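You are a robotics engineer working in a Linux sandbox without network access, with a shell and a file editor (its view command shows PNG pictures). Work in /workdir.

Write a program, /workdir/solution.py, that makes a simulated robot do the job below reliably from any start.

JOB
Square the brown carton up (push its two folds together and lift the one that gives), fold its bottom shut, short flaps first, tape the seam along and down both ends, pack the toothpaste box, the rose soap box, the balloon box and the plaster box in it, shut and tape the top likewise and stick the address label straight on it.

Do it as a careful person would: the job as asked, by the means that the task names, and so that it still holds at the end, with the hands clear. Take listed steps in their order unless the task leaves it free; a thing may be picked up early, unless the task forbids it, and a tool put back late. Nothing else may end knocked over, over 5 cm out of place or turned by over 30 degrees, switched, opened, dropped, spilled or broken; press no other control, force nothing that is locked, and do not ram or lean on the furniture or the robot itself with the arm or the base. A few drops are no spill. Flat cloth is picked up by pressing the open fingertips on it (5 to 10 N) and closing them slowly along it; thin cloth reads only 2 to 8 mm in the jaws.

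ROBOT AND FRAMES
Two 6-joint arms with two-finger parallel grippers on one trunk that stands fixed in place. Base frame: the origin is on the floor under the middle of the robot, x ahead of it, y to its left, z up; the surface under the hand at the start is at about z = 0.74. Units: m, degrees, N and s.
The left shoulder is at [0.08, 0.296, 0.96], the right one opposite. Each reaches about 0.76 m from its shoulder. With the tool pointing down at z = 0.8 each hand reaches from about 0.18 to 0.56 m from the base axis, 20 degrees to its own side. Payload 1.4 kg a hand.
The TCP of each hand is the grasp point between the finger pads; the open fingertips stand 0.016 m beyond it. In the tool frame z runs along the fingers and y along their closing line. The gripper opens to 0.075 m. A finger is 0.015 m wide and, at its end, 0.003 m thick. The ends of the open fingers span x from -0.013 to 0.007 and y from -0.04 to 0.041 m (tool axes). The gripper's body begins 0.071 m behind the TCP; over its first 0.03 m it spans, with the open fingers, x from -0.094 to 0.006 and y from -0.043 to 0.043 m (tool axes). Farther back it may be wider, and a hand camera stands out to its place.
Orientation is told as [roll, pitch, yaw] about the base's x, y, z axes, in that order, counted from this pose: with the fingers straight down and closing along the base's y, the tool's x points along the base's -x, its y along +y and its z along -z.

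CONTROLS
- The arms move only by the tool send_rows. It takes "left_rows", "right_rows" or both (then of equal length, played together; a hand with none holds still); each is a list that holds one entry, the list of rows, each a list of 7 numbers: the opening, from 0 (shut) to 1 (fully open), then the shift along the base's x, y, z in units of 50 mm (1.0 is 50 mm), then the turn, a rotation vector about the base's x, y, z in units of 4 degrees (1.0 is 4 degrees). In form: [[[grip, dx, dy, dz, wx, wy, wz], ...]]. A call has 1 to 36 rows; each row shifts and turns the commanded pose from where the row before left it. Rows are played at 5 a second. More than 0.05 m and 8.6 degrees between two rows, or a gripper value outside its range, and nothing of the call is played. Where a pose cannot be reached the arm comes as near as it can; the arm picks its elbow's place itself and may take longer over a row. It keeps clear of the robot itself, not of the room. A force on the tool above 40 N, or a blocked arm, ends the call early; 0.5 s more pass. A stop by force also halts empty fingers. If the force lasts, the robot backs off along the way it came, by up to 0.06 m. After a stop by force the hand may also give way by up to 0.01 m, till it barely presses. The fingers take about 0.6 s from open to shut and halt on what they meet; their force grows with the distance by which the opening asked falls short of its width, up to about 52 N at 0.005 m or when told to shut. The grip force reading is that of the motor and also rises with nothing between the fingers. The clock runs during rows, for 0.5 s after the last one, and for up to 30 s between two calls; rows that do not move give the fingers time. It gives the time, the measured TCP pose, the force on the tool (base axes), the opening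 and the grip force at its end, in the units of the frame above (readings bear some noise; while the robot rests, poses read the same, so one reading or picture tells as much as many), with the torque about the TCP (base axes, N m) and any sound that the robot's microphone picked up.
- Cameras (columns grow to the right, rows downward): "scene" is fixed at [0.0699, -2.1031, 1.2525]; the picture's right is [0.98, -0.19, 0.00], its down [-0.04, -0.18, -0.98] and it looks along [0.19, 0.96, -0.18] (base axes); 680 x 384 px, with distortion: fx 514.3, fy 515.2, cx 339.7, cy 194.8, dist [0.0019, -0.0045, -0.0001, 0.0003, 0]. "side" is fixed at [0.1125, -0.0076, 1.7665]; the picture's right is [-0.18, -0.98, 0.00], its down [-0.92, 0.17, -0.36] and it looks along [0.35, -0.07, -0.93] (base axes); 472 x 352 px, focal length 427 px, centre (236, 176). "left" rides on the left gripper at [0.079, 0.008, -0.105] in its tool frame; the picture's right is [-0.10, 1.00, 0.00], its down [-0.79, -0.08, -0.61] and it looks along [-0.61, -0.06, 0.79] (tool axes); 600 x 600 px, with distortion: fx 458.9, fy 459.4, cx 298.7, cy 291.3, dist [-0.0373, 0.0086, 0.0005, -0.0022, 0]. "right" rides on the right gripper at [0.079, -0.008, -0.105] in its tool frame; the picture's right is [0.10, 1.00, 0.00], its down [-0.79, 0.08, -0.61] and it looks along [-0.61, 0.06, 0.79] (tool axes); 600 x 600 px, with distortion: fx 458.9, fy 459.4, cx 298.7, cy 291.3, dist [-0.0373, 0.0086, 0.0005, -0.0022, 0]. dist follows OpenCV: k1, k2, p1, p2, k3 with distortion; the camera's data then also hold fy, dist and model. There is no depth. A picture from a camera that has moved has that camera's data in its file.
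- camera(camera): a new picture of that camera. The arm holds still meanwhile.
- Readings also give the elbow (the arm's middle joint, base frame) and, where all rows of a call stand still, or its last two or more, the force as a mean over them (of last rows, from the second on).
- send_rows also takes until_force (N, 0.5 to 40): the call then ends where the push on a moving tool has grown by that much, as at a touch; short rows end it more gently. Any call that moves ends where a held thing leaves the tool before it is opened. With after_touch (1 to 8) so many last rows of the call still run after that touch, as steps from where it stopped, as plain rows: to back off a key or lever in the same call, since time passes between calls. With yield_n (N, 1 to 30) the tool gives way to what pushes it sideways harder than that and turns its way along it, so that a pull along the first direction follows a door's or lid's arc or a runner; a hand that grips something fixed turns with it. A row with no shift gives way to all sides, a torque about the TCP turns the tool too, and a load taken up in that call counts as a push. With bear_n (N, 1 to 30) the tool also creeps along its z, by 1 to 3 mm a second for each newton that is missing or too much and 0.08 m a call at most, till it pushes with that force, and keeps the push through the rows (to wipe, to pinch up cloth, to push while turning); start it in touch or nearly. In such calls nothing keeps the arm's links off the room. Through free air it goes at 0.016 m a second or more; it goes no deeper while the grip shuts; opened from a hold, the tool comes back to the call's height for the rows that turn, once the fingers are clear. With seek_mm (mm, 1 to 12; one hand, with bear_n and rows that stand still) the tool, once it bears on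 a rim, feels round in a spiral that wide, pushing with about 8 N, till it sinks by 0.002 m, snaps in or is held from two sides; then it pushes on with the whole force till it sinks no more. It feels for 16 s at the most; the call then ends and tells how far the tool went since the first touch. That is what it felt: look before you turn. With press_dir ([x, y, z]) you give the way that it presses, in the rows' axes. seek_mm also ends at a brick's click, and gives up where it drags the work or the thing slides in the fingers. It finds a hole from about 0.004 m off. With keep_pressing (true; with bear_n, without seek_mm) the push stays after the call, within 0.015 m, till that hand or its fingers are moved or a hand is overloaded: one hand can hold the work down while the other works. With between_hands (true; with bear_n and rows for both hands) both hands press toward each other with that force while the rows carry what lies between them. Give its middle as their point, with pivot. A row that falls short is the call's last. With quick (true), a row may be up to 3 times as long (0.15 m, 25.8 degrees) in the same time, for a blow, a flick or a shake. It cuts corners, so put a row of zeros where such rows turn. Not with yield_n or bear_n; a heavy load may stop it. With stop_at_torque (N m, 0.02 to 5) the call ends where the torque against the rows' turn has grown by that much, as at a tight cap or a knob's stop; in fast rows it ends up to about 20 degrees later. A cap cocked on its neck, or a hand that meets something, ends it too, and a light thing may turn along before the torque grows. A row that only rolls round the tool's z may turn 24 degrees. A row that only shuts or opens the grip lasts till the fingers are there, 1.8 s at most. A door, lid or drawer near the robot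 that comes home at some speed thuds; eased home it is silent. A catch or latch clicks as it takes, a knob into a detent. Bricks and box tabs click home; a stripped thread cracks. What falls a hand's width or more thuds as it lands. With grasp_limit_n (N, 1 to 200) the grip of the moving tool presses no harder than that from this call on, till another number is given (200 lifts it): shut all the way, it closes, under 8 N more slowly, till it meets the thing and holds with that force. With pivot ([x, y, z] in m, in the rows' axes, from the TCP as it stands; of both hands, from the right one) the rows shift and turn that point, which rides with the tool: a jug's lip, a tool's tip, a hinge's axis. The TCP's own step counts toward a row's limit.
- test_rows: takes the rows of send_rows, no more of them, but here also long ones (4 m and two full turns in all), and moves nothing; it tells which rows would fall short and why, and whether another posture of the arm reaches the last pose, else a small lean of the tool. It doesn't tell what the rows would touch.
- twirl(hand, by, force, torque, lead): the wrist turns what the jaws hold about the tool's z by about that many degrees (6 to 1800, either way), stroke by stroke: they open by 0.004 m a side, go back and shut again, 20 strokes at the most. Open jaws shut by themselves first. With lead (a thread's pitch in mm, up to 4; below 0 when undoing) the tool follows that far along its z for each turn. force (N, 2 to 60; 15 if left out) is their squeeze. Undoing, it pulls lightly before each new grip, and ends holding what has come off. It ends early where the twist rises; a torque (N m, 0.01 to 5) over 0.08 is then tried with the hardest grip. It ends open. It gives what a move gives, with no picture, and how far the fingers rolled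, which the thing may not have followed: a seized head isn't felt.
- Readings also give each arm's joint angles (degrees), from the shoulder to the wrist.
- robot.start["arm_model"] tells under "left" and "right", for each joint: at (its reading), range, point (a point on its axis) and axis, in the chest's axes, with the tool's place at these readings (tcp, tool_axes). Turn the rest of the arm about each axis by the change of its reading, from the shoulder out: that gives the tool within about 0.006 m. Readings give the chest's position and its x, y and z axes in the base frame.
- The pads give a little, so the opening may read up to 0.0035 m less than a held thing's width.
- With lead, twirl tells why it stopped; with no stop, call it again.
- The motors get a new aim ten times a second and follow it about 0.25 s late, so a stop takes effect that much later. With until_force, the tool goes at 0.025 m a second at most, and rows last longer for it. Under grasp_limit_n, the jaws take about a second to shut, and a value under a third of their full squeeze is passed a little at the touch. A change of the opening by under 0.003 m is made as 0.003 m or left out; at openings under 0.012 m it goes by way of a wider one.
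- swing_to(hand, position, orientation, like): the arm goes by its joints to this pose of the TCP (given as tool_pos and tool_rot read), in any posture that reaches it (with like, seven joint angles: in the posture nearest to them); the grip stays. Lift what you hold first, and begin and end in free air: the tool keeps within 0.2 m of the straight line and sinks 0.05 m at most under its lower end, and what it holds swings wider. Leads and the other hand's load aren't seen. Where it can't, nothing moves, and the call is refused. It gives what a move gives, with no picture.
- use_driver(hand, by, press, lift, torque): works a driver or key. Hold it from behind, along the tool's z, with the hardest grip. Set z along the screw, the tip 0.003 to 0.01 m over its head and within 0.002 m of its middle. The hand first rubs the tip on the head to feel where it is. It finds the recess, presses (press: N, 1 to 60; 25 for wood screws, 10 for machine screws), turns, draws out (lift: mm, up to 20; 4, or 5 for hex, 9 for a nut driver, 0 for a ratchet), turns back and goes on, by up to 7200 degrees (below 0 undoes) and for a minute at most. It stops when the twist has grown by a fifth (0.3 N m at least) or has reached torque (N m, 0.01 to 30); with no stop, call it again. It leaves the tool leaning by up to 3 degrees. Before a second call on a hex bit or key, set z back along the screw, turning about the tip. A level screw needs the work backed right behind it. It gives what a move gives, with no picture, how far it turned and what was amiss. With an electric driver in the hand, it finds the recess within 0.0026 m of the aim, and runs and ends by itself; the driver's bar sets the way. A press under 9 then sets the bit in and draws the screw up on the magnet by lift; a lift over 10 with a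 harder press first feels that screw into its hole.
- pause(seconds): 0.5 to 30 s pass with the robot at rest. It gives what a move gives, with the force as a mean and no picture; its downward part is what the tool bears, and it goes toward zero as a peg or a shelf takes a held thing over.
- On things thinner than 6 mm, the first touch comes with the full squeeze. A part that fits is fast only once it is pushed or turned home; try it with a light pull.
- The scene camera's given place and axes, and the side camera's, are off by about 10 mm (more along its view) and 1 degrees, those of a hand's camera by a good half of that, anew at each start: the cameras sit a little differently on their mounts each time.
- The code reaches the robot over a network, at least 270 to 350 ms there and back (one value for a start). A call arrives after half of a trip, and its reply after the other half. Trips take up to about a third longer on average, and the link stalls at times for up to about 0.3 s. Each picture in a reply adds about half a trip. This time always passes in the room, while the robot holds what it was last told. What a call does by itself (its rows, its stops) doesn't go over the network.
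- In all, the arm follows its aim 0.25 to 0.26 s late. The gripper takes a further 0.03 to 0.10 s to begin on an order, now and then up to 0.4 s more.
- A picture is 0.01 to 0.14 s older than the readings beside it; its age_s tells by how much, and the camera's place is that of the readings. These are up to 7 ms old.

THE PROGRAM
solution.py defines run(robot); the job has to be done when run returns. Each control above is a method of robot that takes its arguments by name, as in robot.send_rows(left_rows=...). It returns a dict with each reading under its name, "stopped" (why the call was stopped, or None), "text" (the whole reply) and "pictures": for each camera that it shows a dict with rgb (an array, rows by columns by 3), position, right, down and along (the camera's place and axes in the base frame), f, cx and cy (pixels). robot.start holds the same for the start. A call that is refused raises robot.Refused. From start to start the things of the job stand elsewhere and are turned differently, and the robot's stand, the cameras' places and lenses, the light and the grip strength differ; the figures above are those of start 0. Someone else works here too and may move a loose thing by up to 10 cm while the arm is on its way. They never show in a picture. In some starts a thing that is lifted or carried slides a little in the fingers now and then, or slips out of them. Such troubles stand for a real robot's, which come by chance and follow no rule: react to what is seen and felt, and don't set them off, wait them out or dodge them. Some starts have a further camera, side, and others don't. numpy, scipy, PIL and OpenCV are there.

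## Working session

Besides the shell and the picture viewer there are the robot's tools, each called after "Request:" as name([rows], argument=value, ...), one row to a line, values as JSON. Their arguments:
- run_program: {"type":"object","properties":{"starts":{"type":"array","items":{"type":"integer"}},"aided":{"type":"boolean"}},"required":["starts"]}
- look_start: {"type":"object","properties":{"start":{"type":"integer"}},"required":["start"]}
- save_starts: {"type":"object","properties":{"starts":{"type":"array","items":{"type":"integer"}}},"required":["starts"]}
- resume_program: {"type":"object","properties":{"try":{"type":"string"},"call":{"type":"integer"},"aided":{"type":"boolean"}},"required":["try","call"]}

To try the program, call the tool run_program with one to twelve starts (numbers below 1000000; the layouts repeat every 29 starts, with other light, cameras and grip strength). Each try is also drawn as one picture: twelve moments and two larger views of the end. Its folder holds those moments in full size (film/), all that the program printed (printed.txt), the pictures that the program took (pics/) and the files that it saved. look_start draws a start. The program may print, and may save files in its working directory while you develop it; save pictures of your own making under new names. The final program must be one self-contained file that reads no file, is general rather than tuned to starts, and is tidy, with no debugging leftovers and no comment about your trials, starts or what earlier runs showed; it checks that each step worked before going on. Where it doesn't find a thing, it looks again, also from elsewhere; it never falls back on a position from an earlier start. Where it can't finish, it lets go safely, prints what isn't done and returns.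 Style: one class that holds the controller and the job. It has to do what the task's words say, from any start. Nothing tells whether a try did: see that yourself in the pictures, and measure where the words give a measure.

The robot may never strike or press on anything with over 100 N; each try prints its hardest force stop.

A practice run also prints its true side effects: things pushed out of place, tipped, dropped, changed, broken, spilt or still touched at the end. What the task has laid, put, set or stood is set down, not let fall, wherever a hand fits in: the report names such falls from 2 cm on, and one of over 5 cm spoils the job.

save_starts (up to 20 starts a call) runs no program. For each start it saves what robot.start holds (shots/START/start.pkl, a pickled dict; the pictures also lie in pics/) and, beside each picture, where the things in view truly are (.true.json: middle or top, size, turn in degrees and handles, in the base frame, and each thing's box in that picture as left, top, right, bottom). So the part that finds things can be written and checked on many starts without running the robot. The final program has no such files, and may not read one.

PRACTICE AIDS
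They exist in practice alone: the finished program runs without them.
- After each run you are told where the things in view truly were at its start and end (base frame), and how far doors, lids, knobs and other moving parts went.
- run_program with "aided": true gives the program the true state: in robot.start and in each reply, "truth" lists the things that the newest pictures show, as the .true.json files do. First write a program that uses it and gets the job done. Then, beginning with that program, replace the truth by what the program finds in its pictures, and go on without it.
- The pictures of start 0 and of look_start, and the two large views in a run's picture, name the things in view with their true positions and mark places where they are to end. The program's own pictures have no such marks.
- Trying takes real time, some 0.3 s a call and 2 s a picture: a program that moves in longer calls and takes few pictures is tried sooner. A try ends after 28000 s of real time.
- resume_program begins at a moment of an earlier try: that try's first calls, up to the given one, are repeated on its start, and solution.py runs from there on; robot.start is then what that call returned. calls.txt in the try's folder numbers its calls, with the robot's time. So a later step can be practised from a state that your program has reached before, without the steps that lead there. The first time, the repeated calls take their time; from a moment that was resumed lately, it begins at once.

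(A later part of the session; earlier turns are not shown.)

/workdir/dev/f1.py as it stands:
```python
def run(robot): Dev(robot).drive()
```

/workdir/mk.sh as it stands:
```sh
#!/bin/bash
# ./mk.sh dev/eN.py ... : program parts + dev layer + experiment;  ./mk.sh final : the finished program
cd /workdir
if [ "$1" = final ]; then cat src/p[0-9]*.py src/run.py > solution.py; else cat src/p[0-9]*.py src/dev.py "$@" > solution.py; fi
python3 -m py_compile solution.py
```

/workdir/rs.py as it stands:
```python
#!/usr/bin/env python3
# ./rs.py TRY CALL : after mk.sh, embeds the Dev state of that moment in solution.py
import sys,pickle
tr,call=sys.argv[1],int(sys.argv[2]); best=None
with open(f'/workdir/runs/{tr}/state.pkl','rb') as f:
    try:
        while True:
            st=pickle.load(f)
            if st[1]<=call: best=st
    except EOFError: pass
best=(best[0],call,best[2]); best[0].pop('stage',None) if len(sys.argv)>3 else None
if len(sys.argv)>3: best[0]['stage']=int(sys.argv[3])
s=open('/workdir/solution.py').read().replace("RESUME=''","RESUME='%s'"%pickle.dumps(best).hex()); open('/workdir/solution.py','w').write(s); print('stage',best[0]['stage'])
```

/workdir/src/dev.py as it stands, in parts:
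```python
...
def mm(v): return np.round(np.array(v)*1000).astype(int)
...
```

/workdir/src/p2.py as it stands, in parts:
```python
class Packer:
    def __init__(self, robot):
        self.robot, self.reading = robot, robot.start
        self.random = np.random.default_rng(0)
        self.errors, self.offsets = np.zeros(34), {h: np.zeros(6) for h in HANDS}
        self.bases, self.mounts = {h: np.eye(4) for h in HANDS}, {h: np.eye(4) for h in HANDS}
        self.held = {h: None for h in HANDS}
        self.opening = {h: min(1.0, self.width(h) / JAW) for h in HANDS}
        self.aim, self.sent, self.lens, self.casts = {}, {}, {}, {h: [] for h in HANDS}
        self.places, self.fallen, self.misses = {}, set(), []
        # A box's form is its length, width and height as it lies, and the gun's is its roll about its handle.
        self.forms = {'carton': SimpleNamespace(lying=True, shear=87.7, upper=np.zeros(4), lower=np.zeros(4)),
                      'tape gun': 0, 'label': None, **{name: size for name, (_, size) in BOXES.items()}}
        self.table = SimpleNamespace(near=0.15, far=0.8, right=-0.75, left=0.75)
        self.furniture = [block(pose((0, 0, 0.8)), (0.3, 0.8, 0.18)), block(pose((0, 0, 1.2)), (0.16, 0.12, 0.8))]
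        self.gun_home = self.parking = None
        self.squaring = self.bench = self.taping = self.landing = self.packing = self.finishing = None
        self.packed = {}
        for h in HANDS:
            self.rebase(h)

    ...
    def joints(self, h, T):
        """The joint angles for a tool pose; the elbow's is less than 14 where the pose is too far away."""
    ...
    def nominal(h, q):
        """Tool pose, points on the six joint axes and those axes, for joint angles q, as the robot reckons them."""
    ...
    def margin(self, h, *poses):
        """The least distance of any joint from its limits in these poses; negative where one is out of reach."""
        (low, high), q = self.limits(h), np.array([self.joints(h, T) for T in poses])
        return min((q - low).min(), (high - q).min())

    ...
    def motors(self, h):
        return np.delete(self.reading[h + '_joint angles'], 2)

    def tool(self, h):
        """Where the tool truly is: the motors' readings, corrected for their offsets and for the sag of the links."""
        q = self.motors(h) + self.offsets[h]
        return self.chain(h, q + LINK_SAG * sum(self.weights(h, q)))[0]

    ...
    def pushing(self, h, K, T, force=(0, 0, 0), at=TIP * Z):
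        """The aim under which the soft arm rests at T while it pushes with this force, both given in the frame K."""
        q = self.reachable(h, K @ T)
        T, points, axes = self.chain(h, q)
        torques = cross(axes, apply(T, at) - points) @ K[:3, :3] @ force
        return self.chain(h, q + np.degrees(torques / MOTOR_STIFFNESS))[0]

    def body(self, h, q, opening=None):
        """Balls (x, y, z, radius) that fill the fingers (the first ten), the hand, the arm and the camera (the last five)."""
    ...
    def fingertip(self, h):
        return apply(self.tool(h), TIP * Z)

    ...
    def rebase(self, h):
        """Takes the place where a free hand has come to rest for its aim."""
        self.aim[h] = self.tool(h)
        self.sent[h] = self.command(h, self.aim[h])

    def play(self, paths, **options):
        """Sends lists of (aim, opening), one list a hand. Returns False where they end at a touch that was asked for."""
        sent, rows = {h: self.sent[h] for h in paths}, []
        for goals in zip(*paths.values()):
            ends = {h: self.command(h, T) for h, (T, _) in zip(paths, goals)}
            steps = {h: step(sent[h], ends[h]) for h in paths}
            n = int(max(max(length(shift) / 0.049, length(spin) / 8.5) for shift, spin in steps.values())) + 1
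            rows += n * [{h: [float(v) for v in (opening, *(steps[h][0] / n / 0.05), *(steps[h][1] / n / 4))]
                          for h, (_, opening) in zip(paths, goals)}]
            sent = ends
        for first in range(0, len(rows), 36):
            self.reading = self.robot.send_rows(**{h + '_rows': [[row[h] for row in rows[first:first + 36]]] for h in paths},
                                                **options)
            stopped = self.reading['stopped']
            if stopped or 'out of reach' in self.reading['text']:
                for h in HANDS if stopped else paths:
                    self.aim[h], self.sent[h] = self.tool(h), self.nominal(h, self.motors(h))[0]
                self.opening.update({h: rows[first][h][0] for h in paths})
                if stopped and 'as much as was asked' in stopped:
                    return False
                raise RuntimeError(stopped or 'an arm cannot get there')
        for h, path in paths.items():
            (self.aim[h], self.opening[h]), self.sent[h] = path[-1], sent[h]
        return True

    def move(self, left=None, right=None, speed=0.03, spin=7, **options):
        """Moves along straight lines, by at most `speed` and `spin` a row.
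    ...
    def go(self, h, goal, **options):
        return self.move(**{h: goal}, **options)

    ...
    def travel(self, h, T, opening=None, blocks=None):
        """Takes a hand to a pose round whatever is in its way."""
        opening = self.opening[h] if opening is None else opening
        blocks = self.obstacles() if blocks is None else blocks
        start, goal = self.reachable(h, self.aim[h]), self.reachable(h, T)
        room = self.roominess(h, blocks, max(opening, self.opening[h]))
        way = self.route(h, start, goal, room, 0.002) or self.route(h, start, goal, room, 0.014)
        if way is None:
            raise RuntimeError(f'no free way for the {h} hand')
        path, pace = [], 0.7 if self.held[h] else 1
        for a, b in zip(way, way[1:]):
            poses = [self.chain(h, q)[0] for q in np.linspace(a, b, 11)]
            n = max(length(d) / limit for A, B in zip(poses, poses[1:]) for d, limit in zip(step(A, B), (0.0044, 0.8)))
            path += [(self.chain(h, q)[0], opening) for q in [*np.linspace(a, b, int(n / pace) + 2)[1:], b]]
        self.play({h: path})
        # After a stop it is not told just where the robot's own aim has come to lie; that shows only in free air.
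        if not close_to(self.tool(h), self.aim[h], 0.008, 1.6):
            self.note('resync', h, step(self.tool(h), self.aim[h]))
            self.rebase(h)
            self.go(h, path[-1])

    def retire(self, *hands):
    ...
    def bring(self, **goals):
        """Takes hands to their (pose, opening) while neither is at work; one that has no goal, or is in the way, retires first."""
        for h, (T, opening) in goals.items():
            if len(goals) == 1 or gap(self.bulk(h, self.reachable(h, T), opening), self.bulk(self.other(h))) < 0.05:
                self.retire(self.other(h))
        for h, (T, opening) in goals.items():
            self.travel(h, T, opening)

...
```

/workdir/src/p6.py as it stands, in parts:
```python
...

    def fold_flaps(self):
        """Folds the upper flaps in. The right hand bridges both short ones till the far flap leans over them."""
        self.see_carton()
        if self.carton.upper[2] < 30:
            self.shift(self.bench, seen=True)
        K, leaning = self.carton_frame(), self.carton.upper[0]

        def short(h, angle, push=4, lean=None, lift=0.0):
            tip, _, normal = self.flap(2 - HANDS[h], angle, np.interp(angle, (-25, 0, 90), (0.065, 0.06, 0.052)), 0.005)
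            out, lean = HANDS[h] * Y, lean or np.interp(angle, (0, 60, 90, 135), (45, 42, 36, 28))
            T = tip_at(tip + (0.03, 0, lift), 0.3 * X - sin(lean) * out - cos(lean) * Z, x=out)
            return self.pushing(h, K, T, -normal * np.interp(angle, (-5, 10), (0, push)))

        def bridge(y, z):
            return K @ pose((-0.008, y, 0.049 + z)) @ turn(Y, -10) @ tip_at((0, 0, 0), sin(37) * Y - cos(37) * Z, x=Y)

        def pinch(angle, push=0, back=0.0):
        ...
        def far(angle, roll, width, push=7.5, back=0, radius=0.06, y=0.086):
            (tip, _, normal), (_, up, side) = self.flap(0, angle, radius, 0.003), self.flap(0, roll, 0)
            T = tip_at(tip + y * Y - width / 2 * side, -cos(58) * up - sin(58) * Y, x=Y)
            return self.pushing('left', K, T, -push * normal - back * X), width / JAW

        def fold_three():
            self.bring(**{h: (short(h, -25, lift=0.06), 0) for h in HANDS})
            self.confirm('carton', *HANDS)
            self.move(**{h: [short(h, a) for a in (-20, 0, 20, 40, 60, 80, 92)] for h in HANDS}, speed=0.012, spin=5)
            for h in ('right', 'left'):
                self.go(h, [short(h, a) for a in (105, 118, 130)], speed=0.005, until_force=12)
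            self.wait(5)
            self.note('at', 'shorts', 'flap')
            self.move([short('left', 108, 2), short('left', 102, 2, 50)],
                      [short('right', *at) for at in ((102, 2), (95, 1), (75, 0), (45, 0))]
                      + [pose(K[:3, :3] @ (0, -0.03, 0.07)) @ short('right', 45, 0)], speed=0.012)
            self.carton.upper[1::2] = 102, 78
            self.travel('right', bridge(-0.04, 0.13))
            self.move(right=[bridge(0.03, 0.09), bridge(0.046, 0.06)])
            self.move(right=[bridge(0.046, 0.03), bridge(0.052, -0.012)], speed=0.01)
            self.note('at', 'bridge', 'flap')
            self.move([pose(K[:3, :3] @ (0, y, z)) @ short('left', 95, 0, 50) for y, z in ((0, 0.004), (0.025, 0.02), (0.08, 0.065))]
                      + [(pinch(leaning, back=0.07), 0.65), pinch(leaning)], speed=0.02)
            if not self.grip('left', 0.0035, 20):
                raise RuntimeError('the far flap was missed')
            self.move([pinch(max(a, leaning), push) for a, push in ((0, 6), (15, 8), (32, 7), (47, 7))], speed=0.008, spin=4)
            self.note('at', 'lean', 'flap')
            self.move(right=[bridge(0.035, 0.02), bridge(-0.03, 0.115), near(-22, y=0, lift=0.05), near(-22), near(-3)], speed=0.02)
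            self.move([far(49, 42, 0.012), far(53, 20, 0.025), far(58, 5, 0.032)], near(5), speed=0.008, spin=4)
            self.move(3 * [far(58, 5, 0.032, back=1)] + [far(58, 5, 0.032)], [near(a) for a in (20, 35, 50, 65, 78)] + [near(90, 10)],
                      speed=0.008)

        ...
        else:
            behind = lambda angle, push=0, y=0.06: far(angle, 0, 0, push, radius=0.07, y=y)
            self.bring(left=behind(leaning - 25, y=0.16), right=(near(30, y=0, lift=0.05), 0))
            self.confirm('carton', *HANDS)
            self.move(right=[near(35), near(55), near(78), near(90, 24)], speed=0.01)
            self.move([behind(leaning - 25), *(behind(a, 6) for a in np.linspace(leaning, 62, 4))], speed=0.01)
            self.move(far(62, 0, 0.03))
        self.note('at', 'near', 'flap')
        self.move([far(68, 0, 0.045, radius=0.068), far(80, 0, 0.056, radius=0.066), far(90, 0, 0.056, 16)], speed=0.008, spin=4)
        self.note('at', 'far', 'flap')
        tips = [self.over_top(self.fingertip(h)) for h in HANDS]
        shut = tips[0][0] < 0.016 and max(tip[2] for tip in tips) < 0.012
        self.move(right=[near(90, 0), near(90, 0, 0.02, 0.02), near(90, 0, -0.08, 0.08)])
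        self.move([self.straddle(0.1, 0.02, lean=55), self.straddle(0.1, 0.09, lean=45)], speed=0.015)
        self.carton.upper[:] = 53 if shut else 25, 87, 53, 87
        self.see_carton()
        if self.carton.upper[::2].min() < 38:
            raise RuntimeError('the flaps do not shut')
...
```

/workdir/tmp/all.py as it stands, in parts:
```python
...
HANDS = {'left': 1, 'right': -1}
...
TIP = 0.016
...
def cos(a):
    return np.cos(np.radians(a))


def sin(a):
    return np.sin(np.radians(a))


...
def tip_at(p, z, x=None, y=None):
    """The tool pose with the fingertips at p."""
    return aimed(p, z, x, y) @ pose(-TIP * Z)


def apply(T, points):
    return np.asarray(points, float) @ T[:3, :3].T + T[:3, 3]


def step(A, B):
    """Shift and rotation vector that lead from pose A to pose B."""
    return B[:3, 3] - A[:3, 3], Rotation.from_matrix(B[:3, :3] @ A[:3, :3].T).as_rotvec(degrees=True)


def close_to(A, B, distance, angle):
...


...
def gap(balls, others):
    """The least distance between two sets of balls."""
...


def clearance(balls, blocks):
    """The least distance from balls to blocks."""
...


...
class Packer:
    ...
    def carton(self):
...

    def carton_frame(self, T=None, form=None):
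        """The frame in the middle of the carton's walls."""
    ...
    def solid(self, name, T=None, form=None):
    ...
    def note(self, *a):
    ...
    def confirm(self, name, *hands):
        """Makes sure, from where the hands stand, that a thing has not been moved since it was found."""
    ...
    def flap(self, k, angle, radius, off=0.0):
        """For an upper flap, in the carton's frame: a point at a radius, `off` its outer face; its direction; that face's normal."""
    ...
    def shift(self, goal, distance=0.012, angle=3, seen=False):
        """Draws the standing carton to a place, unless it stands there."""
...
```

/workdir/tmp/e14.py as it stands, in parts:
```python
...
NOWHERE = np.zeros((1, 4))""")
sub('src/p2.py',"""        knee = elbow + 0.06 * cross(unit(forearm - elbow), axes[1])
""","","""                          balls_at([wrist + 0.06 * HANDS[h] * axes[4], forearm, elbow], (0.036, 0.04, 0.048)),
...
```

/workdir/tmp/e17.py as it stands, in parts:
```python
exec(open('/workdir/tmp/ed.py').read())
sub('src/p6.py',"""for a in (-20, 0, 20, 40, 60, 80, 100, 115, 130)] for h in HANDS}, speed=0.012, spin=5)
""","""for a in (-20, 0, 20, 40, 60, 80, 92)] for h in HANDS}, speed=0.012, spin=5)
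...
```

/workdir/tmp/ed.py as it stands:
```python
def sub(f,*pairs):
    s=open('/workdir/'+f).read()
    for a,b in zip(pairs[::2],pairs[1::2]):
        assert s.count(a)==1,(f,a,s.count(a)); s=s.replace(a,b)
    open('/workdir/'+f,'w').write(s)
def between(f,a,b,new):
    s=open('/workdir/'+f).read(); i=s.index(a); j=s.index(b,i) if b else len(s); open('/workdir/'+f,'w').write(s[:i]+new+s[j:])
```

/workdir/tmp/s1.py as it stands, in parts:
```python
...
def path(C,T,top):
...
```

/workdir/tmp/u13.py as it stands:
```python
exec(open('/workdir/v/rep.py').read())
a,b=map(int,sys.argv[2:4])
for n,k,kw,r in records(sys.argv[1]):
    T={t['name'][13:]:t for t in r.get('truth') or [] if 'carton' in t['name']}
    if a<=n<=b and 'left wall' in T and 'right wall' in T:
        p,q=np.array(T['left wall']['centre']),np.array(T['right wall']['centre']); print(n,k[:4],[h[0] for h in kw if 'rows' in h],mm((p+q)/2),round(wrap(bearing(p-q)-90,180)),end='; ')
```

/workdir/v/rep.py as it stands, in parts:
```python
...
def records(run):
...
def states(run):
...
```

```bash
cd /workdir && python3 tmp/u13.py 092_start22 155 170; python3 tmp/rd.py 092_start22 159 168 | cut -c1-200; ls runs/092_start22/pics | sed -n 1,400p | grep -E "^(15[5-9]|16[0-9])"
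```

```text
155 send ['r'] [ 452 -101  876] -1; 156 came [] [ 452 -101  876] -1; 157 send ['l'] [ 453 -101  876] -1; 158 send ['l'] [ 464 -102  876] 0; 159 send ['l'] [ 455 -100  876] 1; 160 came [] [ 455 -100  876] 1; 161 send ['r'] [ 456 -100  876] 2; 162 send ['l', 'r'] [ 452 -100  876] 3; 163 send ['l', 'r'] [ 444 -103  876] 3; 164 send ['r'] [ 443 -103  876] 3; 165 came [] [ 443 -103  876] 3; 166 send ['l'] [ 434 -103  875] 3; 167 came [] [ 434 -103  875] 3; 168 send ['r'] [ 434 -103  876] 3; 169 send ['l'] [418 -99 876] 8; 170 send ['r'] [418 -99 876] 8; 159 send_rows {'left_rows': 16} l [509   0 951] [  61.1  -38.8 -141.1] F[ 3 -1  5] w3 r [443 -57 943] [ 15.4  39.4 -82.1] F[0 0 2] w0 
161 send_rows {'right_rows': 20} l [509   0 951] [  61.1  -38.8 -141.1] F[2 0 6] w3 r [ 355  -65 1026] [ 25.7  32.1 -78.2] F[-1  0  0] w0 
162 send_rows {'left_rows': 13, 'right_rows': 13} l [492   4 961] [  8.6 -55.2 -98.5] F[4 2 6] w33 r [ 363  -67 1025] [ 25.1  31.9 -78.8] F[-5  0 -1] w0 
163 send_rows {'left_rows': 19, 'right_rows': 19} l [484   2 960] [  4.9 -56.1 -96.1] F[2 2 6] w33 r [414 -70 955] [ 24.3  31.1 -79.1] F[-1 -1  9] w0 
164 send_rows {'right_rows': 6} l [484   2 960] [  4.7 -56.1 -96. ] F[2 2 7] w33 r [411 -72 948] [ 22.6  29.9 -80.1] F[-1  2 19] w0 
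166 send_rows {'left_rows': 9} l [489   5 928] [  9.8 -53.5 -98.3] F[ 3 -1  9] w57 r [403 -72 944] [ 20.1  30.2 -80.7] F[-4  1 21] w0 
168 send_rows {'right_rows': 8} l [488   7 925] [  8.6 -52.9 -96.8] F[ 4 -1 11] w56 r [ 416 -192 1034] [ 25.9  30.3 -78.4] F[-2  0 -1] w0 
157_right.json
157_right.png
159_left.json
159_left.png
163_right.json
163_right.png
```

```bash
cd /workdir && cp -r src old/src_092 && cat v/rep.py && cat tmp/w5.py && cat src/p0.py
```

```text
# offline replay helpers: views(run) gives a Dev controller and the hand views of a recorded try
exec(open('/workdir/v/nb.py').read()); exec(open('/workdir/src/dev.py').read())
def records(run):
    R=[]
    with open(f'/workdir/runs/{run}/replies.pkl','rb') as f:
        try:
            while True: R.append(pickle.load(f))
        except EOFError: pass
    return R
def states(run):
    R=[]
    with open(f'/workdir/runs/{run}/state.pkl','rb') as f:
        try:
            while True: R.append(pickle.load(f))
        except EOFError: pass
    return R
class Replay:
    plain=True; Refused=RuntimeError
    def __init__(s,run):
        s.run=run; s.R=records(run); s.start=s.R[0][3]; s.n=0; s.truth={}; s.fresh=[]; s.files=sorted(glob.glob(f'/workdir/runs/{run}/pics/*.png'))
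        for n,m,kw,r in s.R:
            for t in r.get('truth') or []: s.truth.setdefault(t['name'],t)
        s.fresh=list(s.truth)
    def picture(s,i):
        n,m,kw,r=s.R[i]; h=kw['camera']; r=dict(r); k=1-sum(1 for x in s.R[i:] if x[1]=='camera')
        fs=[f for f in s.files if not f.split('/')[-1].startswith('000_')]
        r['pictures']={h:dict(r['pictures'][h],rgb=np.array(Image.open(fs[k-1]).convert('RGB')))}; assert h in fs[k-1],(fs[k-1],h)
        return r
class RepDev(Dev):
    def __init__(s,robot): s.held={h:None for h in HANDS}; super().__init__(robot)
    def save(s): pass
    def view(s,i):
        R=s.robot.R; s.reading=[r for n,m,kw,r in R[:i] if 'left_tool_pos' in r][-1]; s.robot.camera=lambda camera: s.robot.picture(i)
        if hasattr(s.robot,'sync'): s.robot.sync(s,i)
        v=s.snap(R[i][2]['camera']); v.n=R[i][0]; v.truth={t['name']:t for t in R[i][3].get('truth') or []}; return v
    def all_views(s): return [s.view(i) for i,x in enumerate(s.robot.R) if x[1]=='camera' and x[2]['camera'] in HANDS]
def sheet(ims,cols,size,name='/workdir/tmp/m.png'):
    ims=[cv2.resize(np.ascontiguousarray(i),(size,size*i.shape[0]//i.shape[1]),interpolation=cv2.INTER_AREA) for i in ims]; ims+=[ims[0]*0]*(-len(ims)%cols)
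    Image.fromarray(np.vstack([np.hstack(ims[i:i+cols]) for i in range(0,len(ims),cols)])).save(name)
PAL={'green':(100,200,100),'white':(255,255,255),'dark':(0,0,0),'brown':(150,100,50),'orange':(255,128,0),'teal':(0,160,160),'pink':(255,100,180),'yellow':(255,255,0),'blue':(0,0,255),'black':(200,0,200)}
def classes(v):
    im=np.full(v.rgb.shape,128,np.uint8)
    for k,col in PAL.items(): im[v.masks[k]]=col
    return im[::-1,::-1]
exec(open('/workdir/v/rep.py').read())
import sys,time
for a in sys.argv[1:]:
    run,n=a.split(':'); n=int(n); R=records(run); S=states(run)
    st=[x for x in S if x[1]<n][-1][0]; nx=[x for x in S if x[1]>=n][0][0]
    c=Packer.__new__(Packer); c.__dict__.update(st); c.reading=[r for m,k,kw,r in R if m<n and 'left_force' in r][-1]
    h=[h for h in HANDS if c.held[h]][0]
    def play(paths):
        tr=[apply(T@c.held[h].pose,ROLL) for T,_ in paths[h]]
        print(a,len(tr),'%.1fs'%(time.time()-t0),*[f"({p[0]*100:.0f},{p[1]*100:.0f},{p[2]*100:.0f})" for p in tr[::5]+tr[-1:]]); raise KeyError
    c.play=play; t0=time.time()
    try: c.travel(h,nx['aim'][h])
    except KeyError: pass
"""Erects, packs, tapes and labels a carton with two arms.

Poses are 4 x 4 matrices in the base frame; lengths are in metres and angles in degrees. Things are modelled as sets of
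blocks, which serve both to find them in the hands' pictures and to keep the arms clear of them.
"""
import itertools
from types import SimpleNamespace

import cv2
import numpy as np
from scipy.optimize import least_squares
from scipy.spatial.transform import Rotation

X, Y, Z = np.eye(3)
TABLE = 0.74

HANDS = {'left': 1, 'right': -1}
SHOULDERS = {h: np.array([0.06, 0.3 * side, 0.96]) for h, side in HANDS.items()}
DOWN = np.diag([-1.0, 1, -1, 1])
TIP = 0.016
JAW = 0.075
JOINT_RANGE = np.array([[-148, 173], [-88, 118], [2, 175], [-88, 88], [2, 178], [-118, 118]], float)
MOTOR_STIFFNESS = np.array([300, 400, 400, 14, 12, 11.0])
LINK_SAG = np.array([0.05, 0.05, 0.13, 0.4, 0.4, 0.4])
# What is to be expected of an arm's errors: six joint offsets, shift and turn of its camera, shift and tilt of its mount.
ARM_ERRORS = [0.6, 0.6, 0.6, 2.5, 2.5, 2.5, 0.004, 0.004, 0.009, 0.45, 0.45, 0.45, 0.006, 0.003, 0.003, 0.3, 0.6]
FINGER_BALLS = np.array([[0, 0.002, 0.011, 0.005], [-0.008, 0.004, -0.006, 0.011], [-0.02, 0.009, -0.029, 0.019],
                         [-0.055, 0.012, -0.048, 0.017], [-0.08, 0.012, -0.058, 0.014]])
PALM_BALLS = np.array([[x, y, -0.074, 0.019] for x in (-0.077, -0.044, -0.011) for y in (-0.03, 0, 0.03)]
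                      + [[-0.044, 0, z, 0.034] for z in (-0.11, -0.145, -0.18)])
CAMERA_BALLS = np.array([[x, 0, -0.125, 0.012] for x in (0.005, 0.022, 0.039, 0.056)] + [[0.087, 0, -0.118, 0.022]])
FOREARM_BALLS = np.array([[0, y, 0.004, 0.04] for y in (-0.034, 0.034)] + [[0.053, y, 0.054, 0.042] for y in (-0.025, 0.025)]
                         + [*np.linspace((0.096, 0, 0.032, 0.029), (0.215, 0, 0.009, 0.044), 5), (0.242, 0, 0, 0.048)])
NOWHERE = np.zeros((1, 4))
# Joint angles from which either hand overlooks its half of the table, varied enough to reveal the arm's errors.
SURVEY = [[20, 0, 140, -25, 60, -95], [45, -5, 140, 20, 130, -75], [40, -10, 105, 65, 80, 10], [15, 50, 50, 65, 45, -45],
          [30, 30, 80, 75, 135, -100], [-30, 0, 120, 75, 55, -70], [-30, 0, 120, 45, 55, 65]]
REST = np.array([-25, -25, 115, 45, 90, 0.0])

# Colour and size of each box, in the order of packing.
BOXES = {'toothpaste box': ('teal', (0.135, 0.038, 0.032)), 'rose soap box': ('pink', (0.082, 0.054, 0.03)),
         'balloon box': ('yellow', (0.072, 0.048, 0.036)), 'plaster box': ('blue', (0.078, 0.05, 0.026))}
# Where each box goes, from the middle of the carton's floor; the third one lies on the first two.
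SEATS = dict(zip(BOXES, ((0.034, -0.005), (-0.024, -0.044), (0, -0.036), (-0.024, 0.054))))
SPARE_SEATS = [(0.032, -0.036), (-0.024, -0.044), (0, 0.04), (0.032, 0.036)]
# From the middle of the carton's walls to its floor, to its shut top, and to the gun's roller on a short wall.
FLOOR, TOP, WALL = -0.044, 0.053, 0.1355
# How the upper flaps (far, left, near, right) may stand, from open to taped down.
FOLDS = [(0, 0, 0, 0), (0, 70, 0, 70), (25, 70, 0, 70), (25, 87, 53, 87), (53, 87, 53, 87), (90, 90, 90, 90)]
LABEL = (0.114, 0.076, 0.0004)
FEEDER_TOP = 0.075
HANDLE, ROLL, ROLLER = np.array([[-0.0876, -0.018, 0.029], [0.037, 0.0093, 0.029], [0.1415, -0.0505, 0.029]])

# Hue, its spread, and the least and greatest strength of each colour, in logarithmic chroma.
COLOURS = {'teal': (185, 19, 0.35, 9), 'pink': (18, 32, 0.2, 9), 'yellow': (-81, 11, 0.45, 9), 'blue': (139, 27, 0.3, 9),
           'brown': (-57, 17, 0.24, 1.5), 'orange': (-70, 16, 0.7, 9), 'green': (214, 40, 0.06, 0.33),
           'white': (0, 180, 0, 0.075)}


# -------------------------------------------------------------------- geometry

def cos(a):
    return np.cos(np.radians(a))


def sin(a):
    return np.sin(np.radians(a))


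def length(v):
    return np.linalg.norm(v, axis=-1)


def unit(v):
    return np.asarray(v, float) / np.linalg.norm(v)


def cross(a, b):
    return a[..., [1, 2, 0]] * b[..., [2, 0, 1]] - a[..., [2, 0, 1]] * b[..., [1, 2, 0]]


def level(a):
    """The level unit vector with bearing a."""
    return np.array([cos(a), sin(a), 0.0])


def bearing(v):
    return np.degrees(np.arctan2(v[1], v[0]))


def wrap(a, period=360):
    return (a + period / 2) % period - period / 2


def pose(p=(0, 0, 0), R=np.eye(3)):
    T = np.eye(4)
    T[:3, :3], T[:3, 3] = R, p
    return T


def spun(vector):
    return cv2.Rodrigues(np.radians(vector))[0]


def turn(axis, a, about=(0, 0, 0)):
    """The rotation by a about an axis through a point."""
    R = spun(unit(axis) * a)
    return pose(about - R @ np.asarray(about, float), R)


def on_table(x, y, yaw):
    return pose((x, y, TABLE)) @ turn(Z, yaw)


def raised(T, height):
    return pose(height * Z) @ T


def aimed(p, z, x=None, y=None):
    """The pose at p with this z axis and its x or y axis as near as may be to the one given."""
    z = unit(z)
    x = unit(cross(y, z) if x is None else x - z * (x @ z))
    return pose(p, np.column_stack([x, cross(z, x), z]))


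def tip_at(p, z, x=None, y=None):
    """The tool pose with the fingertips at p."""
    return aimed(p, z, x, y) @ pose(-TIP * Z)


def apply(T, points):
    return np.asarray(points, float) @ T[:3, :3].T + T[:3, 3]


def step(A, B):
    """Shift and rotation vector that lead from pose A to pose B."""
    return B[:3, 3] - A[:3, 3], Rotation.from_matrix(B[:3, :3] @ A[:3, :3].T).as_rotvec(degrees=True)


def close_to(A, B, distance, angle):
    shift, spin = step(A, B)
    return length(shift) < distance and length(spin) < angle


def blend(A, B, k):
    shift, spin = step(A, B)
    return pose(A[:3, 3] + k * shift, spun(k * spin) @ A[:3, :3])


inverse = np.linalg.inv


def changed(record, **fields):
    return SimpleNamespace(**{**vars(record), **fields})


def block(T, size, at=(0, 0, 0)):
    """A cuboid, as the map from the unit cube."""
    return T @ pose(at, np.diag(size))


def disc(T, radius, height, at):
    return [block(T @ pose(at) @ turn(Z, a), (1.954 * radius, 0.523 * radius, height)) for a in range(0, 180, 30)]


def swollen(blocks, by):
    scale = 1 + 2 * by / np.linalg.norm(blocks[:, :3, :3], axis=1)
    return blocks * np.column_stack([scale, np.ones(len(blocks))])[:, None]


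def spots(blocks, pitch, fill=1.0):
    """Points that fill the blocks, or that share of them, about `pitch` apart."""
    rows = lambda size: np.linspace(-fill / 2, fill / 2, int(size / pitch) + 2) if size > 0.006 else [0]
    return np.vstack([apply(B, grid(*map(rows, length(B[:3, :3].T)))) for B in blocks])


def grid(*axes):
    return np.array(list(itertools.product(*axes)))


def balls_at(points, radius):
    return np.column_stack([points, np.broadcast_to(radius, len(points))])


def moved(T, balls):
    return balls_at(apply(T, balls[:, :3]), balls[:, 3])


def gap(balls, others):
    """The least distance between two sets of balls."""
    return (length(balls[:, None, :3] - others[:, :3]) - balls[:, 3:] - others[:, 3]).min()


def clearance(balls, blocks):
    """The least distance from balls to blocks."""
    size = np.linalg.norm(blocks[:, :3, :3], axis=1)[:, None]
    out = np.abs((balls[:, :3] - blocks[:, None, :3, 3]) @ blocks[:, :3, :3]) / size - size / 2
    return (length(np.maximum(out, 0)) + np.minimum(out.max(2), 0) - balls[:, 3]).min()


def carton_blocks(K, shear, upper, lower):
    """The carton's panels: z along the tube, y along its long walls, and flaps in the order far, left, near, right."""
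    across, blocks = 0.085 * level(-shear), []
    for k, (middle, facing) in enumerate(((across, 0), (0.12 * Y, 90 - shear), (-across, 180), (-0.12 * Y, 270 - shear))):
        wall, (width, height) = K @ pose(middle) @ turn(Z, facing) @ pose(0.00175 * X), ((0.24, 0.101), (0.17, 0.094))[k % 2]
        blocks.append(block(wall, (0.0035, width, height)))
        for end, angles in ((0, upper), (180, lower)):
            hinge = wall @ turn(X, end) @ pose(height / 2 * Z) @ turn(Y, -angles[k])
            blocks.append(block(hinge, (0.0035, width - 0.006, 0.0855), 0.04275 * Z))
    return np.array(blocks)
```

```bash
cd /workdir && cat > tmp/e1.py <<'EOF'
exec(open('/workdir/tmp/ed.py').read())
sub('src/p2.py',
"        self.places, self.fallen, self.misses = {}, set(), []\n",
"        self.places, self.fallen, self.jolted, self.misses = {}, set(), set(), []\n",
"        self.packed = {}\n",
"        self.packed, self.flap_caught = {}, False\n",
"""self.nominal(h, self.motors(h))[0]
""","""self.nominal(h, self.motors(h))[0]
                    self.jolted.add(h)
""",
"""        if not close_to(self.tool(h), self.aim[h], 0.008, 1.6):
            self.note('resync', h, step(self.tool(h), self.aim[h]))
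            self.rebase(h)
            self.go(h, path[-1])
""",
"""        if h in self.jolted and self.margin(h, T) > 6:
            self.jolted.remove(h)
            if not close_to(self.tool(h), self.aim[h], 0.008, 1.6):
                self.note('resync', h, step(self.tool(h), self.aim[h]))
                self.rebase(h)
                self.go(h, path[-1])
""")
sub('src/p6.py',
'''    def fold_flaps(self):
''','''    def spread_flaps(self):
        """Bends the long flaps outward; one that leans in by a few degrees catches the short ones."""
        def inside(h, angle, push=0, lift=0.0):
            tip, _, normal = self.flap(1 + HANDS[h], angle, 0.06, -0.005)
            T = tip_at(tip + lift * Z, 0.2 * X - HANDS[h] * sin(33) * Y - cos(33) * Z, x=HANDS[h] * Y)
            return self.pushing(h, self.carton_frame(), T, push * normal)
        begin = 22 + self.carton.upper[::2].max()
        self.bring(**{h: (inside(h, begin, lift=0.08), 0) for h in HANDS})
        self.confirm('carton', *HANDS)
        self.move(**{h: [inside(h, begin), inside(h, 0, 1), inside(h, -22, 3)] for h in HANDS}, speed=0.01)
        self.note('at', 'spread', 'flap')
        self.move(**{h: [inside(h, 10), inside(h, 10, lift=0.08)] for h in HANDS}, speed=0.015)

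    def fold_flaps(self):
''',
'''            self.shift(self.bench, seen=True)
        K, leaning''','''            self.shift(self.bench, seen=True)
            if self.flap_caught or self.carton.upper[::2].max() > 2.5 and self.carton.upper[1::2].min() < 20:
                self.spread_flaps()
                self.shift(self.bench)
        K, leaning''',
'''            self.move(**{h: [short(h, a) for a in (-20, 0, 20, 40, 60, 80, 92)] for h in HANDS}, speed=0.012, spin=5)
''','''            self.move(**{h: [short(h, a) for a in (-20, 0, 20, 36)] for h in HANDS}, speed=0.012, spin=5)
            lags = [HANDS[h] * (self.fingertip(h) - apply(short(h, 36, 0), TIP * Z)) @ K[:3, 1] for h in HANDS]
            self.note('drag', dict(enumerate([lags])))
            self.flap_caught = sum(lags) > 0.025
            if self.flap_caught:
                self.move(**{h: [short(h, a) for a in (20, 0, -20)] for h in HANDS}, speed=0.012, spin=5)
                raise RuntimeError('a short flap is caught on a long one')
            self.move(**{h: [short(h, a) for a in (60, 80, 92)] for h in HANDS}, speed=0.012, spin=5)
''',
'''        self.move([far(68, 0, 0.045, radius=0.068), far(80, 0, 0.056, radius=0.066), far(90, 0, 0.056, 16)], speed=0.008, spin=4)
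''','''        back = 0
        for angle, radius, width, push in ((64, 0.066, 0.04, 7.5), (72, 0.068, 0.048, 8), (81, 0.066, 0.056, 9), (90, 0.06, 0.056, 16)):
            self.move([far(angle, 0, width, push, back, radius)], speed=0.008, spin=4)
            lag = (self.tool('left') - far(angle, 0, width, 0, 0, radius)[0])[:3, 3] @ K[:3, 0]
            back = np.clip(back + 200 * lag, 0, 3)
            self.note('drag', dict(enumerate([(lag, back / 1000)])))
''')
EOF
python3 tmp/e1.py && cat > tmp/x1.py <<'EOF'
exec(open('/workdir/v/rep.py').read())
import sys
for run in ['092_start%d'%k for k in (21,22,23,24,25,27,28,40)]:
    R=records(run); S=states(run); st=S[len(S)//2][0]
    c=Packer.__new__(Packer); c.__dict__.update(st); c.held={h:None for h in HANDS}
    c.places['carton']=c.bench; c.carton.lying=False; c.carton.upper=np.zeros(4); c.carton.lower=np.full(4,90.); K=c.carton_frame()
    out=[]
    for swap in (1,-1):
      for fx,lean in ((.2,33),(0,33),(.3,33),(.2,25)):
        def inside(h, angle, push=0, lift=0.0):
            tip, _, normal = c.flap(1 + swap*HANDS[h], angle, 0.06, -0.005)
            T = tip_at(tip + lift * Z, fx * X - HANDS[h] * sin(lean) * Y - cos(lean) * Z, x=HANDS[h] * Y)
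            return c.pushing(h, c.carton_frame(), T, push * normal)
        P={h:[inside(h,27,lift=.08),inside(h,27),inside(h,0),inside(h,-22,3)] for h in HANDS}
        g=min(gap(c.body('left',c.joints('left',a),0),c.body('right',c.joints('right',b),0)) for a,b in zip(*P.values()))
        cl=[min(clearance(c.body(h,c.joints(h,T),0)[2:],c.solid('carton')) for T in P[h][:2]) for h in HANDS]
        out.append('%d/%d g%d c%d/%d'%(*[c.margin(h,*P[h]) for h in HANDS],g*1000,cl[0]*1000,cl[1]*1000))
    print(run[-2:],mm(c.bench[:2,3]),' | '.join(out))
EOF
./mk.sh dev/f1.py && python3 tmp/x1.py
```

```text
21 [ 455 -110] 39/24 g9 c-3/17 | 15/1 g11 c6/6 | 46/34 g9 c-8/18 | 21/17 g-11 c-2/16 | 1/35 g2 c17/-3 | 1/18 g-2 c10/6 | 1/43 g8 c18/-8 | 1/29 g-4 c18/-2
22 [ 455 -110] 31/34 g9 c-3/17 | 1/9 g14 c6/6 | 39/44 g9 c-8/17 | 13/27 g-11 c-2/16 | 1/43 g0 c17/-3 | 1/27 g-7 c11/6 | 1/41 g5 c18/-8 | 1/37 g-7 c20/-2
23 [ 455 -110] 33/31 g9 c-3/17 | 3/1 g14 c6/6 | 42/41 g9 c-8/18 | 13/24 g-11 c-2/16 | 1/41 g0 c17/-3 | 1/25 g-6 c10/6 | 1/43 g5 c18/-8 | 1/35 g-7 c20/-2
24 [ 455 -110] 37/27 g9 c-3/17 | 12/1 g13 c6/6 | 45/37 g9 c-8/18 | 19/20 g-11 c-2/16 | 1/37 g1 c17/-3 | 1/20 g-3 c10/6 | 1/44 g7 c17/-8 | 1/31 g-5 c19/-2
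25 [ 455 -110] 35/28 g9 c-3/17 | 9/1 g14 c6/6 | 42/38 g9 c-8/18 | 17/21 g-11 c-2/16 | 1/38 g0 c17/-3 | 1/22 g-4 c10/6 | 1/43 g7 c17/-8 | 1/32 g-6 c19/-2
27 [ 455 -110] 35/34 g9 c-3/17 | 6/1 g14 c6/6 | 43/44 g9 c-8/18 | 16/27 g-11 c-2/16 | 1/44 g0 c17/-3 | 1/27 g-5 c10/6 | 1/42 g6 c18/-8 | 1/37 g-6 c19/-2
28 [ 455 -110] 34/32 g9 c-3/17 | 5/1 g14 c6/6 | 42/42 g9 c-8/18 | 15/25 g-11 c-2/16 | 1/41 g0 c17/-3 | 1/25 g-5 c9/6 | 1/43 g6 c17/-8 | 1/35 g-6 c19/-2
40 [ 455 -110] 32/35 g9 c-3/17 | 1/1 g14 c6/6 | 41/45 g9 c-8/18 | 11/28 g-10 c-2/16 | 1/45 g0 c17/-3 | 1/28 g-6 c9/6 | 1/42 g5 c18/-8 | 1/39 g-7 c20/-2
```

```bash
cd /workdir && cat > tmp/x1.py <<'EOF'
exec(open('/workdir/v/rep.py').read())
import sys
for run in ['092_start%d'%k for k in (21,22,23,40)]:
    R=records(run); S=states(run); st=S[len(S)//2][0]
    c=Packer.__new__(Packer); c.__dict__.update(st); c.held={h:None for h in HANDS}
    c.places['carton']=c.bench; c.carton.lying=False; c.carton.upper=np.zeros(4); c.carton.lower=np.full(4,90.); K=c.carton_frame()
    out=[]
    for swap in (1,):
      for fx,lean,dy in ((.1,40,0),(.1,45,0),(.1,40,.01),(.15,42,0.005),(.1,48,0),(.05,45,0)):
        def inside(h, angle, push=0, lift=0.0):
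            tip, _, normal = c.flap(1 + swap*HANDS[h], angle, 0.06, -0.005)
            T = tip_at(tip + (0,HANDS[h]*dy,lift), fx * X - HANDS[h] * sin(lean) * Y - cos(lean) * Z, x=HANDS[h] * Y)
            return c.pushing(h, c.carton_frame(), T, push * normal)
        P={h:[inside(h,27,lift=.08),inside(h,27),inside(h,0),inside(h,-22,3)] for h in HANDS}
        g=min(gap(c.body('left',c.joints('left',a),0),c.body('right',c.joints('right',b),0)) for a,b in zip(*P.values()))
        cl=[min(clearance(c.body(h,c.joints(h,T),0)[2:],c.solid('carton')) for T in P[h][:2]) for h in HANDS]
        out.append('%d/%d g%d c%d/%d'%(*[c.margin(h,*P[h]) for h in HANDS],g*1000,cl[0]*1000,cl[1]*1000))
    print(run[-2:],' | '.join(out))
EOF
python3 tmp/x1.py
```

```text
21 42/18 g12 c0/11 | 51/22 g15 c0/11 | 45/17 g15 c0/11 | 51/26 g15 c-3/14 | 55/25 g20 c-1/11 | 46/15 g15 c2/8
22 34/29 g12 c0/10 | 43/33 g15 c0/9 | 35/28 g15 c0/11 | 43/36 g15 c-3/13 | 48/35 g20 c-1/10 | 38/26 g15 c2/8
23 37/26 g12 c0/11 | 46/30 g15 c0/11 | 40/25 g15 c0/11 | 47/33 g15 c-3/14 | 51/33 g20 c-1/11 | 41/23 g15 c2/8
40 36/30 g12 c0/11 | 45/34 g15 c0/11 | 39/29 g15 c0/11 | 46/37 g15 c-3/14 | 50/37 g20 c-1/11 | 40/27 g15 c2/8
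```

```bash
cd /workdir && cat > tmp/e1.py <<'EOF'
exec(open('/workdir/tmp/ed.py').read())
sub('src/p6.py',
"T = tip_at(tip + lift * Z, 0.2 * X - HANDS[h] * sin(33) * Y - cos(33) * Z, x=HANDS[h] * Y)",
"T = tip_at(tip + (0, 0.008 * HANDS[h], lift), 0.1 * X - HANDS[h] * sin(45) * Y - cos(45) * Z, x=HANDS[h] * Y)",
"begin = 22 + self","begin = 15 + self")
EOF
python3 tmp/e1.py && ./mk.sh dev/f1.py && ./rs.py 092_start22 430 11
```

```text
stage 11
```

Request:
resume_program(try="092_start22", call=430, aided=true)

```text
start 22: the program ran to its end; ended at 1586 s after 250 calls; force stops 0; side effects: toothpaste box was let fall 2 cm into its place; picture: runs/093_start22/film.png
truly, at the start (base frame, m): brown carton middle [0.5, -0.005, 0.742], turned -90.0 degrees; toothpaste box middle [0.582, 0.357, 0.756], turned 169.0 degrees; brown carton inside top [0.455, -0.005, 0.828], turned -90.0 degrees; rose soap box middle [0.357, 0.295, 0.755], turned 70.0 degrees; balloon box middle [0.464, 0.255, 0.758], turned 122.0 degrees; plaster box middle [0.385, -0.37, 0.753], turned -93.0 degrees; address label middle [0.585, 0.24, 0.815], turned -90.0 degrees; brown carton back bottom flap middle [0.406, -0.175, 0.752], turned to 0.0 degrees (shut 90.0, open 0.0); brown carton front bottom flap middle [0.406, -0.005, 0.742], turned to 0.0 degrees (shut 90.0, open 0.0); brown carton left bottom flap middle [0.41, 0.03, 0.749], turned to 0.0 degrees (shut 90.0, open 0.0); brown carton right bottom flap middle [0.41, -0.21, 0.745], turned to -0.0 degrees (shut 90.0, open 0.0); brown carton back wall middle [0.5, -0.175, 0.752], turned to 178.0 degrees (shut 90.0, open 0.0); brown carton left wall middle [0.5, 0.03, 0.749], turned to 2.0 degrees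 (shut 90.0, open 0.0); brown carton right wall middle [0.5, -0.21, 0.745], turned to 2.0 degrees (shut 90.0, open 0.0); brown carton back top flap middle [0.594, -0.175, 0.752], turned to 0.0 degrees (shut 90.0, open 0.0); brown carton front top flap middle [0.594, -0.005, 0.742], turned to 0.0 degrees (shut 90.0, open 0.0)
truly, at the end (base frame, m): brown carton middle [0.544, -0.094, 0.792], turned -87.0 degrees; address label middle [0.423, -0.1, 0.845], turned -175.0 degrees; brown carton right top flap middle [0.46, -0.178, 0.839], turned to 90.0 degrees (shut 90.0, open 0.0); brown carton right wall middle [0.463, -0.221, 0.792], turned to 89.2 degrees (shut 90.0, open 0.0); blue tape gun middle [0.538, -0.439, 0.769], turned 10.0 degrees; brown carton back top flap middle [0.413, -0.102, 0.843], turned to 90.3 degrees (shut 90.0, open 0.0); brown carton back wall middle [0.37, -0.104, 0.792], turned to 90.8 degrees (shut 90.0, open 0.0); brown carton front top flap middle [0.5, -0.096, 0.843], turned to 90.2 degrees (shut 90.0, open 0.0)
truly, parts that move: brown carton back bottom flap turns from 90 (shut) to 0 (open) degrees: 0 at the start, -7.6 to 90.3 on the way, 90 at the end; brown carton front bottom flap turns from 90 (shut) to 0 (open) degrees: 0 at the start, -1 to 90.6 on the way, 90 at the end; brown carton left bottom flap turns from 90 (shut) to 0 (open) degrees: 0 at the start, 0 to 131.1 on the way, 89.7 at the end; brown carton right bottom flap turns from 90 (shut) to 0 (open) degrees: -0 at the start, -0.1 to 129.3 on the way, 89.7 at the end; brown carton back wall turns from 90 (shut) to 0 (open) degrees: 178 at the start, 45 to 178 on the way, 90.8 at the end; brown carton left wall turns from 90 (shut) to 0 (open) degrees: 2 at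 the start, 2 to 135 on the way, 89.2 at the end; brown carton right wall turns from 90 (shut) to 0 (open) degrees: 2 at the start, 2 to 135 on the way, 89.2 at the end; brown carton back top flap turns from 90 (shut) to 0 (open) degrees: 0 at the start, -15.1 to 90.3 on the way, 90.3 at the end
done
```

```bash
cd /workdir && ls runs | tail -3 && sed -n '/== 11/,/== 12/p' runs/093_start22/log.txt | cut -c1-190; grep -H "Trying\|STOP\|resync" runs/093_start22/log.txt
```

```text
092_start28
092_start40
093_start22
== 11 fold the top shut #430 t1032
   #434 carton [399 -29] 0 err [ 0 -7]-1.3 sd 0.3 0.1 n 340 ev 1.00
     form -0 [-2  0  7  2] btf:5 ftf:-0 lbf:90 ltf:1 rbf:90 rtf:1 rw:89
   #437 carton [401 -27] 1 err [ 2 -5]-1.8 sd 2.9 0.2 n 72 ev 1.00
   #437 confirm carton 1.00 0.0 [2 2] 0.7
   #446 carton [ 454 -107] -1 err [ 0 -8]-0.7 sd 0.3 0.1 n 456 ev 1.00
     form -1 [-2  1  7  2] bbf:90 btf:5 ftf:-0 lbf:90 ltf:1 rtf:1 rw:89
   #450 carton [ 454 -108] -2 err [ 0 -9]-1.5 sd 1.4 0.2 n 125 ev 1.00
   #450 confirm carton 0.99 124.72722321275339 [0 0] -0.8
   #451 spread l tip[ 353 -100  902] F[5 0 1] w0 r tip[ 549 -119  905] F[-3 -1  3] w0 bbf:90 btf:-15 fbf:90 ftf:-12 ltf:1 rtf:1
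   #457 carton [ 450 -103] 2 err [ 2 -8]-0.6 sd 0.3 0.1 n 339 ev 0.98
     form -0 [-1  2  7  3] bbf:90 btf:-3 ftf:-1 lbf:90 ltf:1 rtf:1 rw:89
   #460 carton [ 457 -102] 5 err [10 -7]1.8 sd 3.9 1.5 n 40 ev 0.80
   #460 confirm carton 0.90 0.0 [8 1] 3.2
   #469 carton [ 452 -105] 0 err [-1 -8]-0.4 sd 0.3 0.1 n 343 ev 1.00
     form -0 [-2  1  3  2] btf:1 ftf:-1 lbf:90 ltf:1 rbf:90 rtf:1 rw:89
   #473 carton [ 452 -106] -0 err [-1 -9]-0.9 sd 0.8 0.1 n 144 ev 1.00
   #473 confirm carton 1.00 143.8277512115851 [0 0] -0.5
   #474 drag [2 3]
   #478 shorts l tip[484 -26 811] F[ 0 -2  3] w0 r tip[ 498 -177  826] F[-2  2 13] w0 bbf:90 fbf:90 ftf:-1 lbf:90 ltf:128 rbf:90 rtf:105
   #483 bridge l tip[480 -35 832] F[ 2 -1  1] w0 r tip[444 -54 834] F[ 0 -1  4] w0 bbf:90 btf:1 fbf:90 ftf:-1 lbf:90 ltf:106 rtf:101
   #487 lean l tip[496 -18 879] F[1 3 7] w3 r tip[444 -54 835] F[ 0 -2  4] w0 bbf:90 btf:1 fbf:90 ftf:46 lbf:90 ltf:97 rtf:101
   #492 near l tip[474 -17 874] F[5 0 4] w33 r tip[419 -74 840] F[-1  3 20] w0 bbf:90 btf:90 fbf:90 ftf:54 lbf:90 ltf:90 rtf:90
   #494 drag [10  2]
   #495 drag [6 3]
   #496 drag [-15   0]
   #497 drag [-1  0]
   #497 far l tip[450 -18 845] F[ 0  0 15] w55 r tip[419 -74 840] F[ 1  3 16] w0 bbf:90 btf:90 fbf:90 ftf:90 lbf:90 ltf:90 rtf:90
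   #504 carton [ 451 -103] 3 err [ 1 -6]-0.5 sd 0.3 0.1 n 297 ev 0.99
   #504 carton [ 449 -101] 2 err [-2 -4]-0.7 sd 0.4 0.2 n 139 ev 0.80
   #504 carton [ 449 -103] 2 err [-2 -6]-0.7 sd 0.4 0.2 n 148 ev 0.82
   #504 carton [ 450 -103] 2 err [-1 -6]-0.9 sd 0.4 0.2 n 179 ev 0.87
   #504 carton [ 451 -103] 3 err [ 1 -6]-0.5 sd 0.3 0.1 n 262 ev 0.90
   #504 carton [ 451 -103] 3 err [ 1 -6]-0.5 sd 0.3 0.1 n 296 ev 0.99
   #504 carton [ 451 -104] 2 err [ 1 -6]-0.7 sd 0.3 0.2 n 260 ev 0.97
     form -1 [52 87 52 86] bbf:90 btf:52 ftf:52 lbf:90 ltf:88 rtf:88 rw:89
== 12 tape the top #504 t1196
runs/093_start22/log.txt:Trying to tape the top: the roller has left the seam.
```

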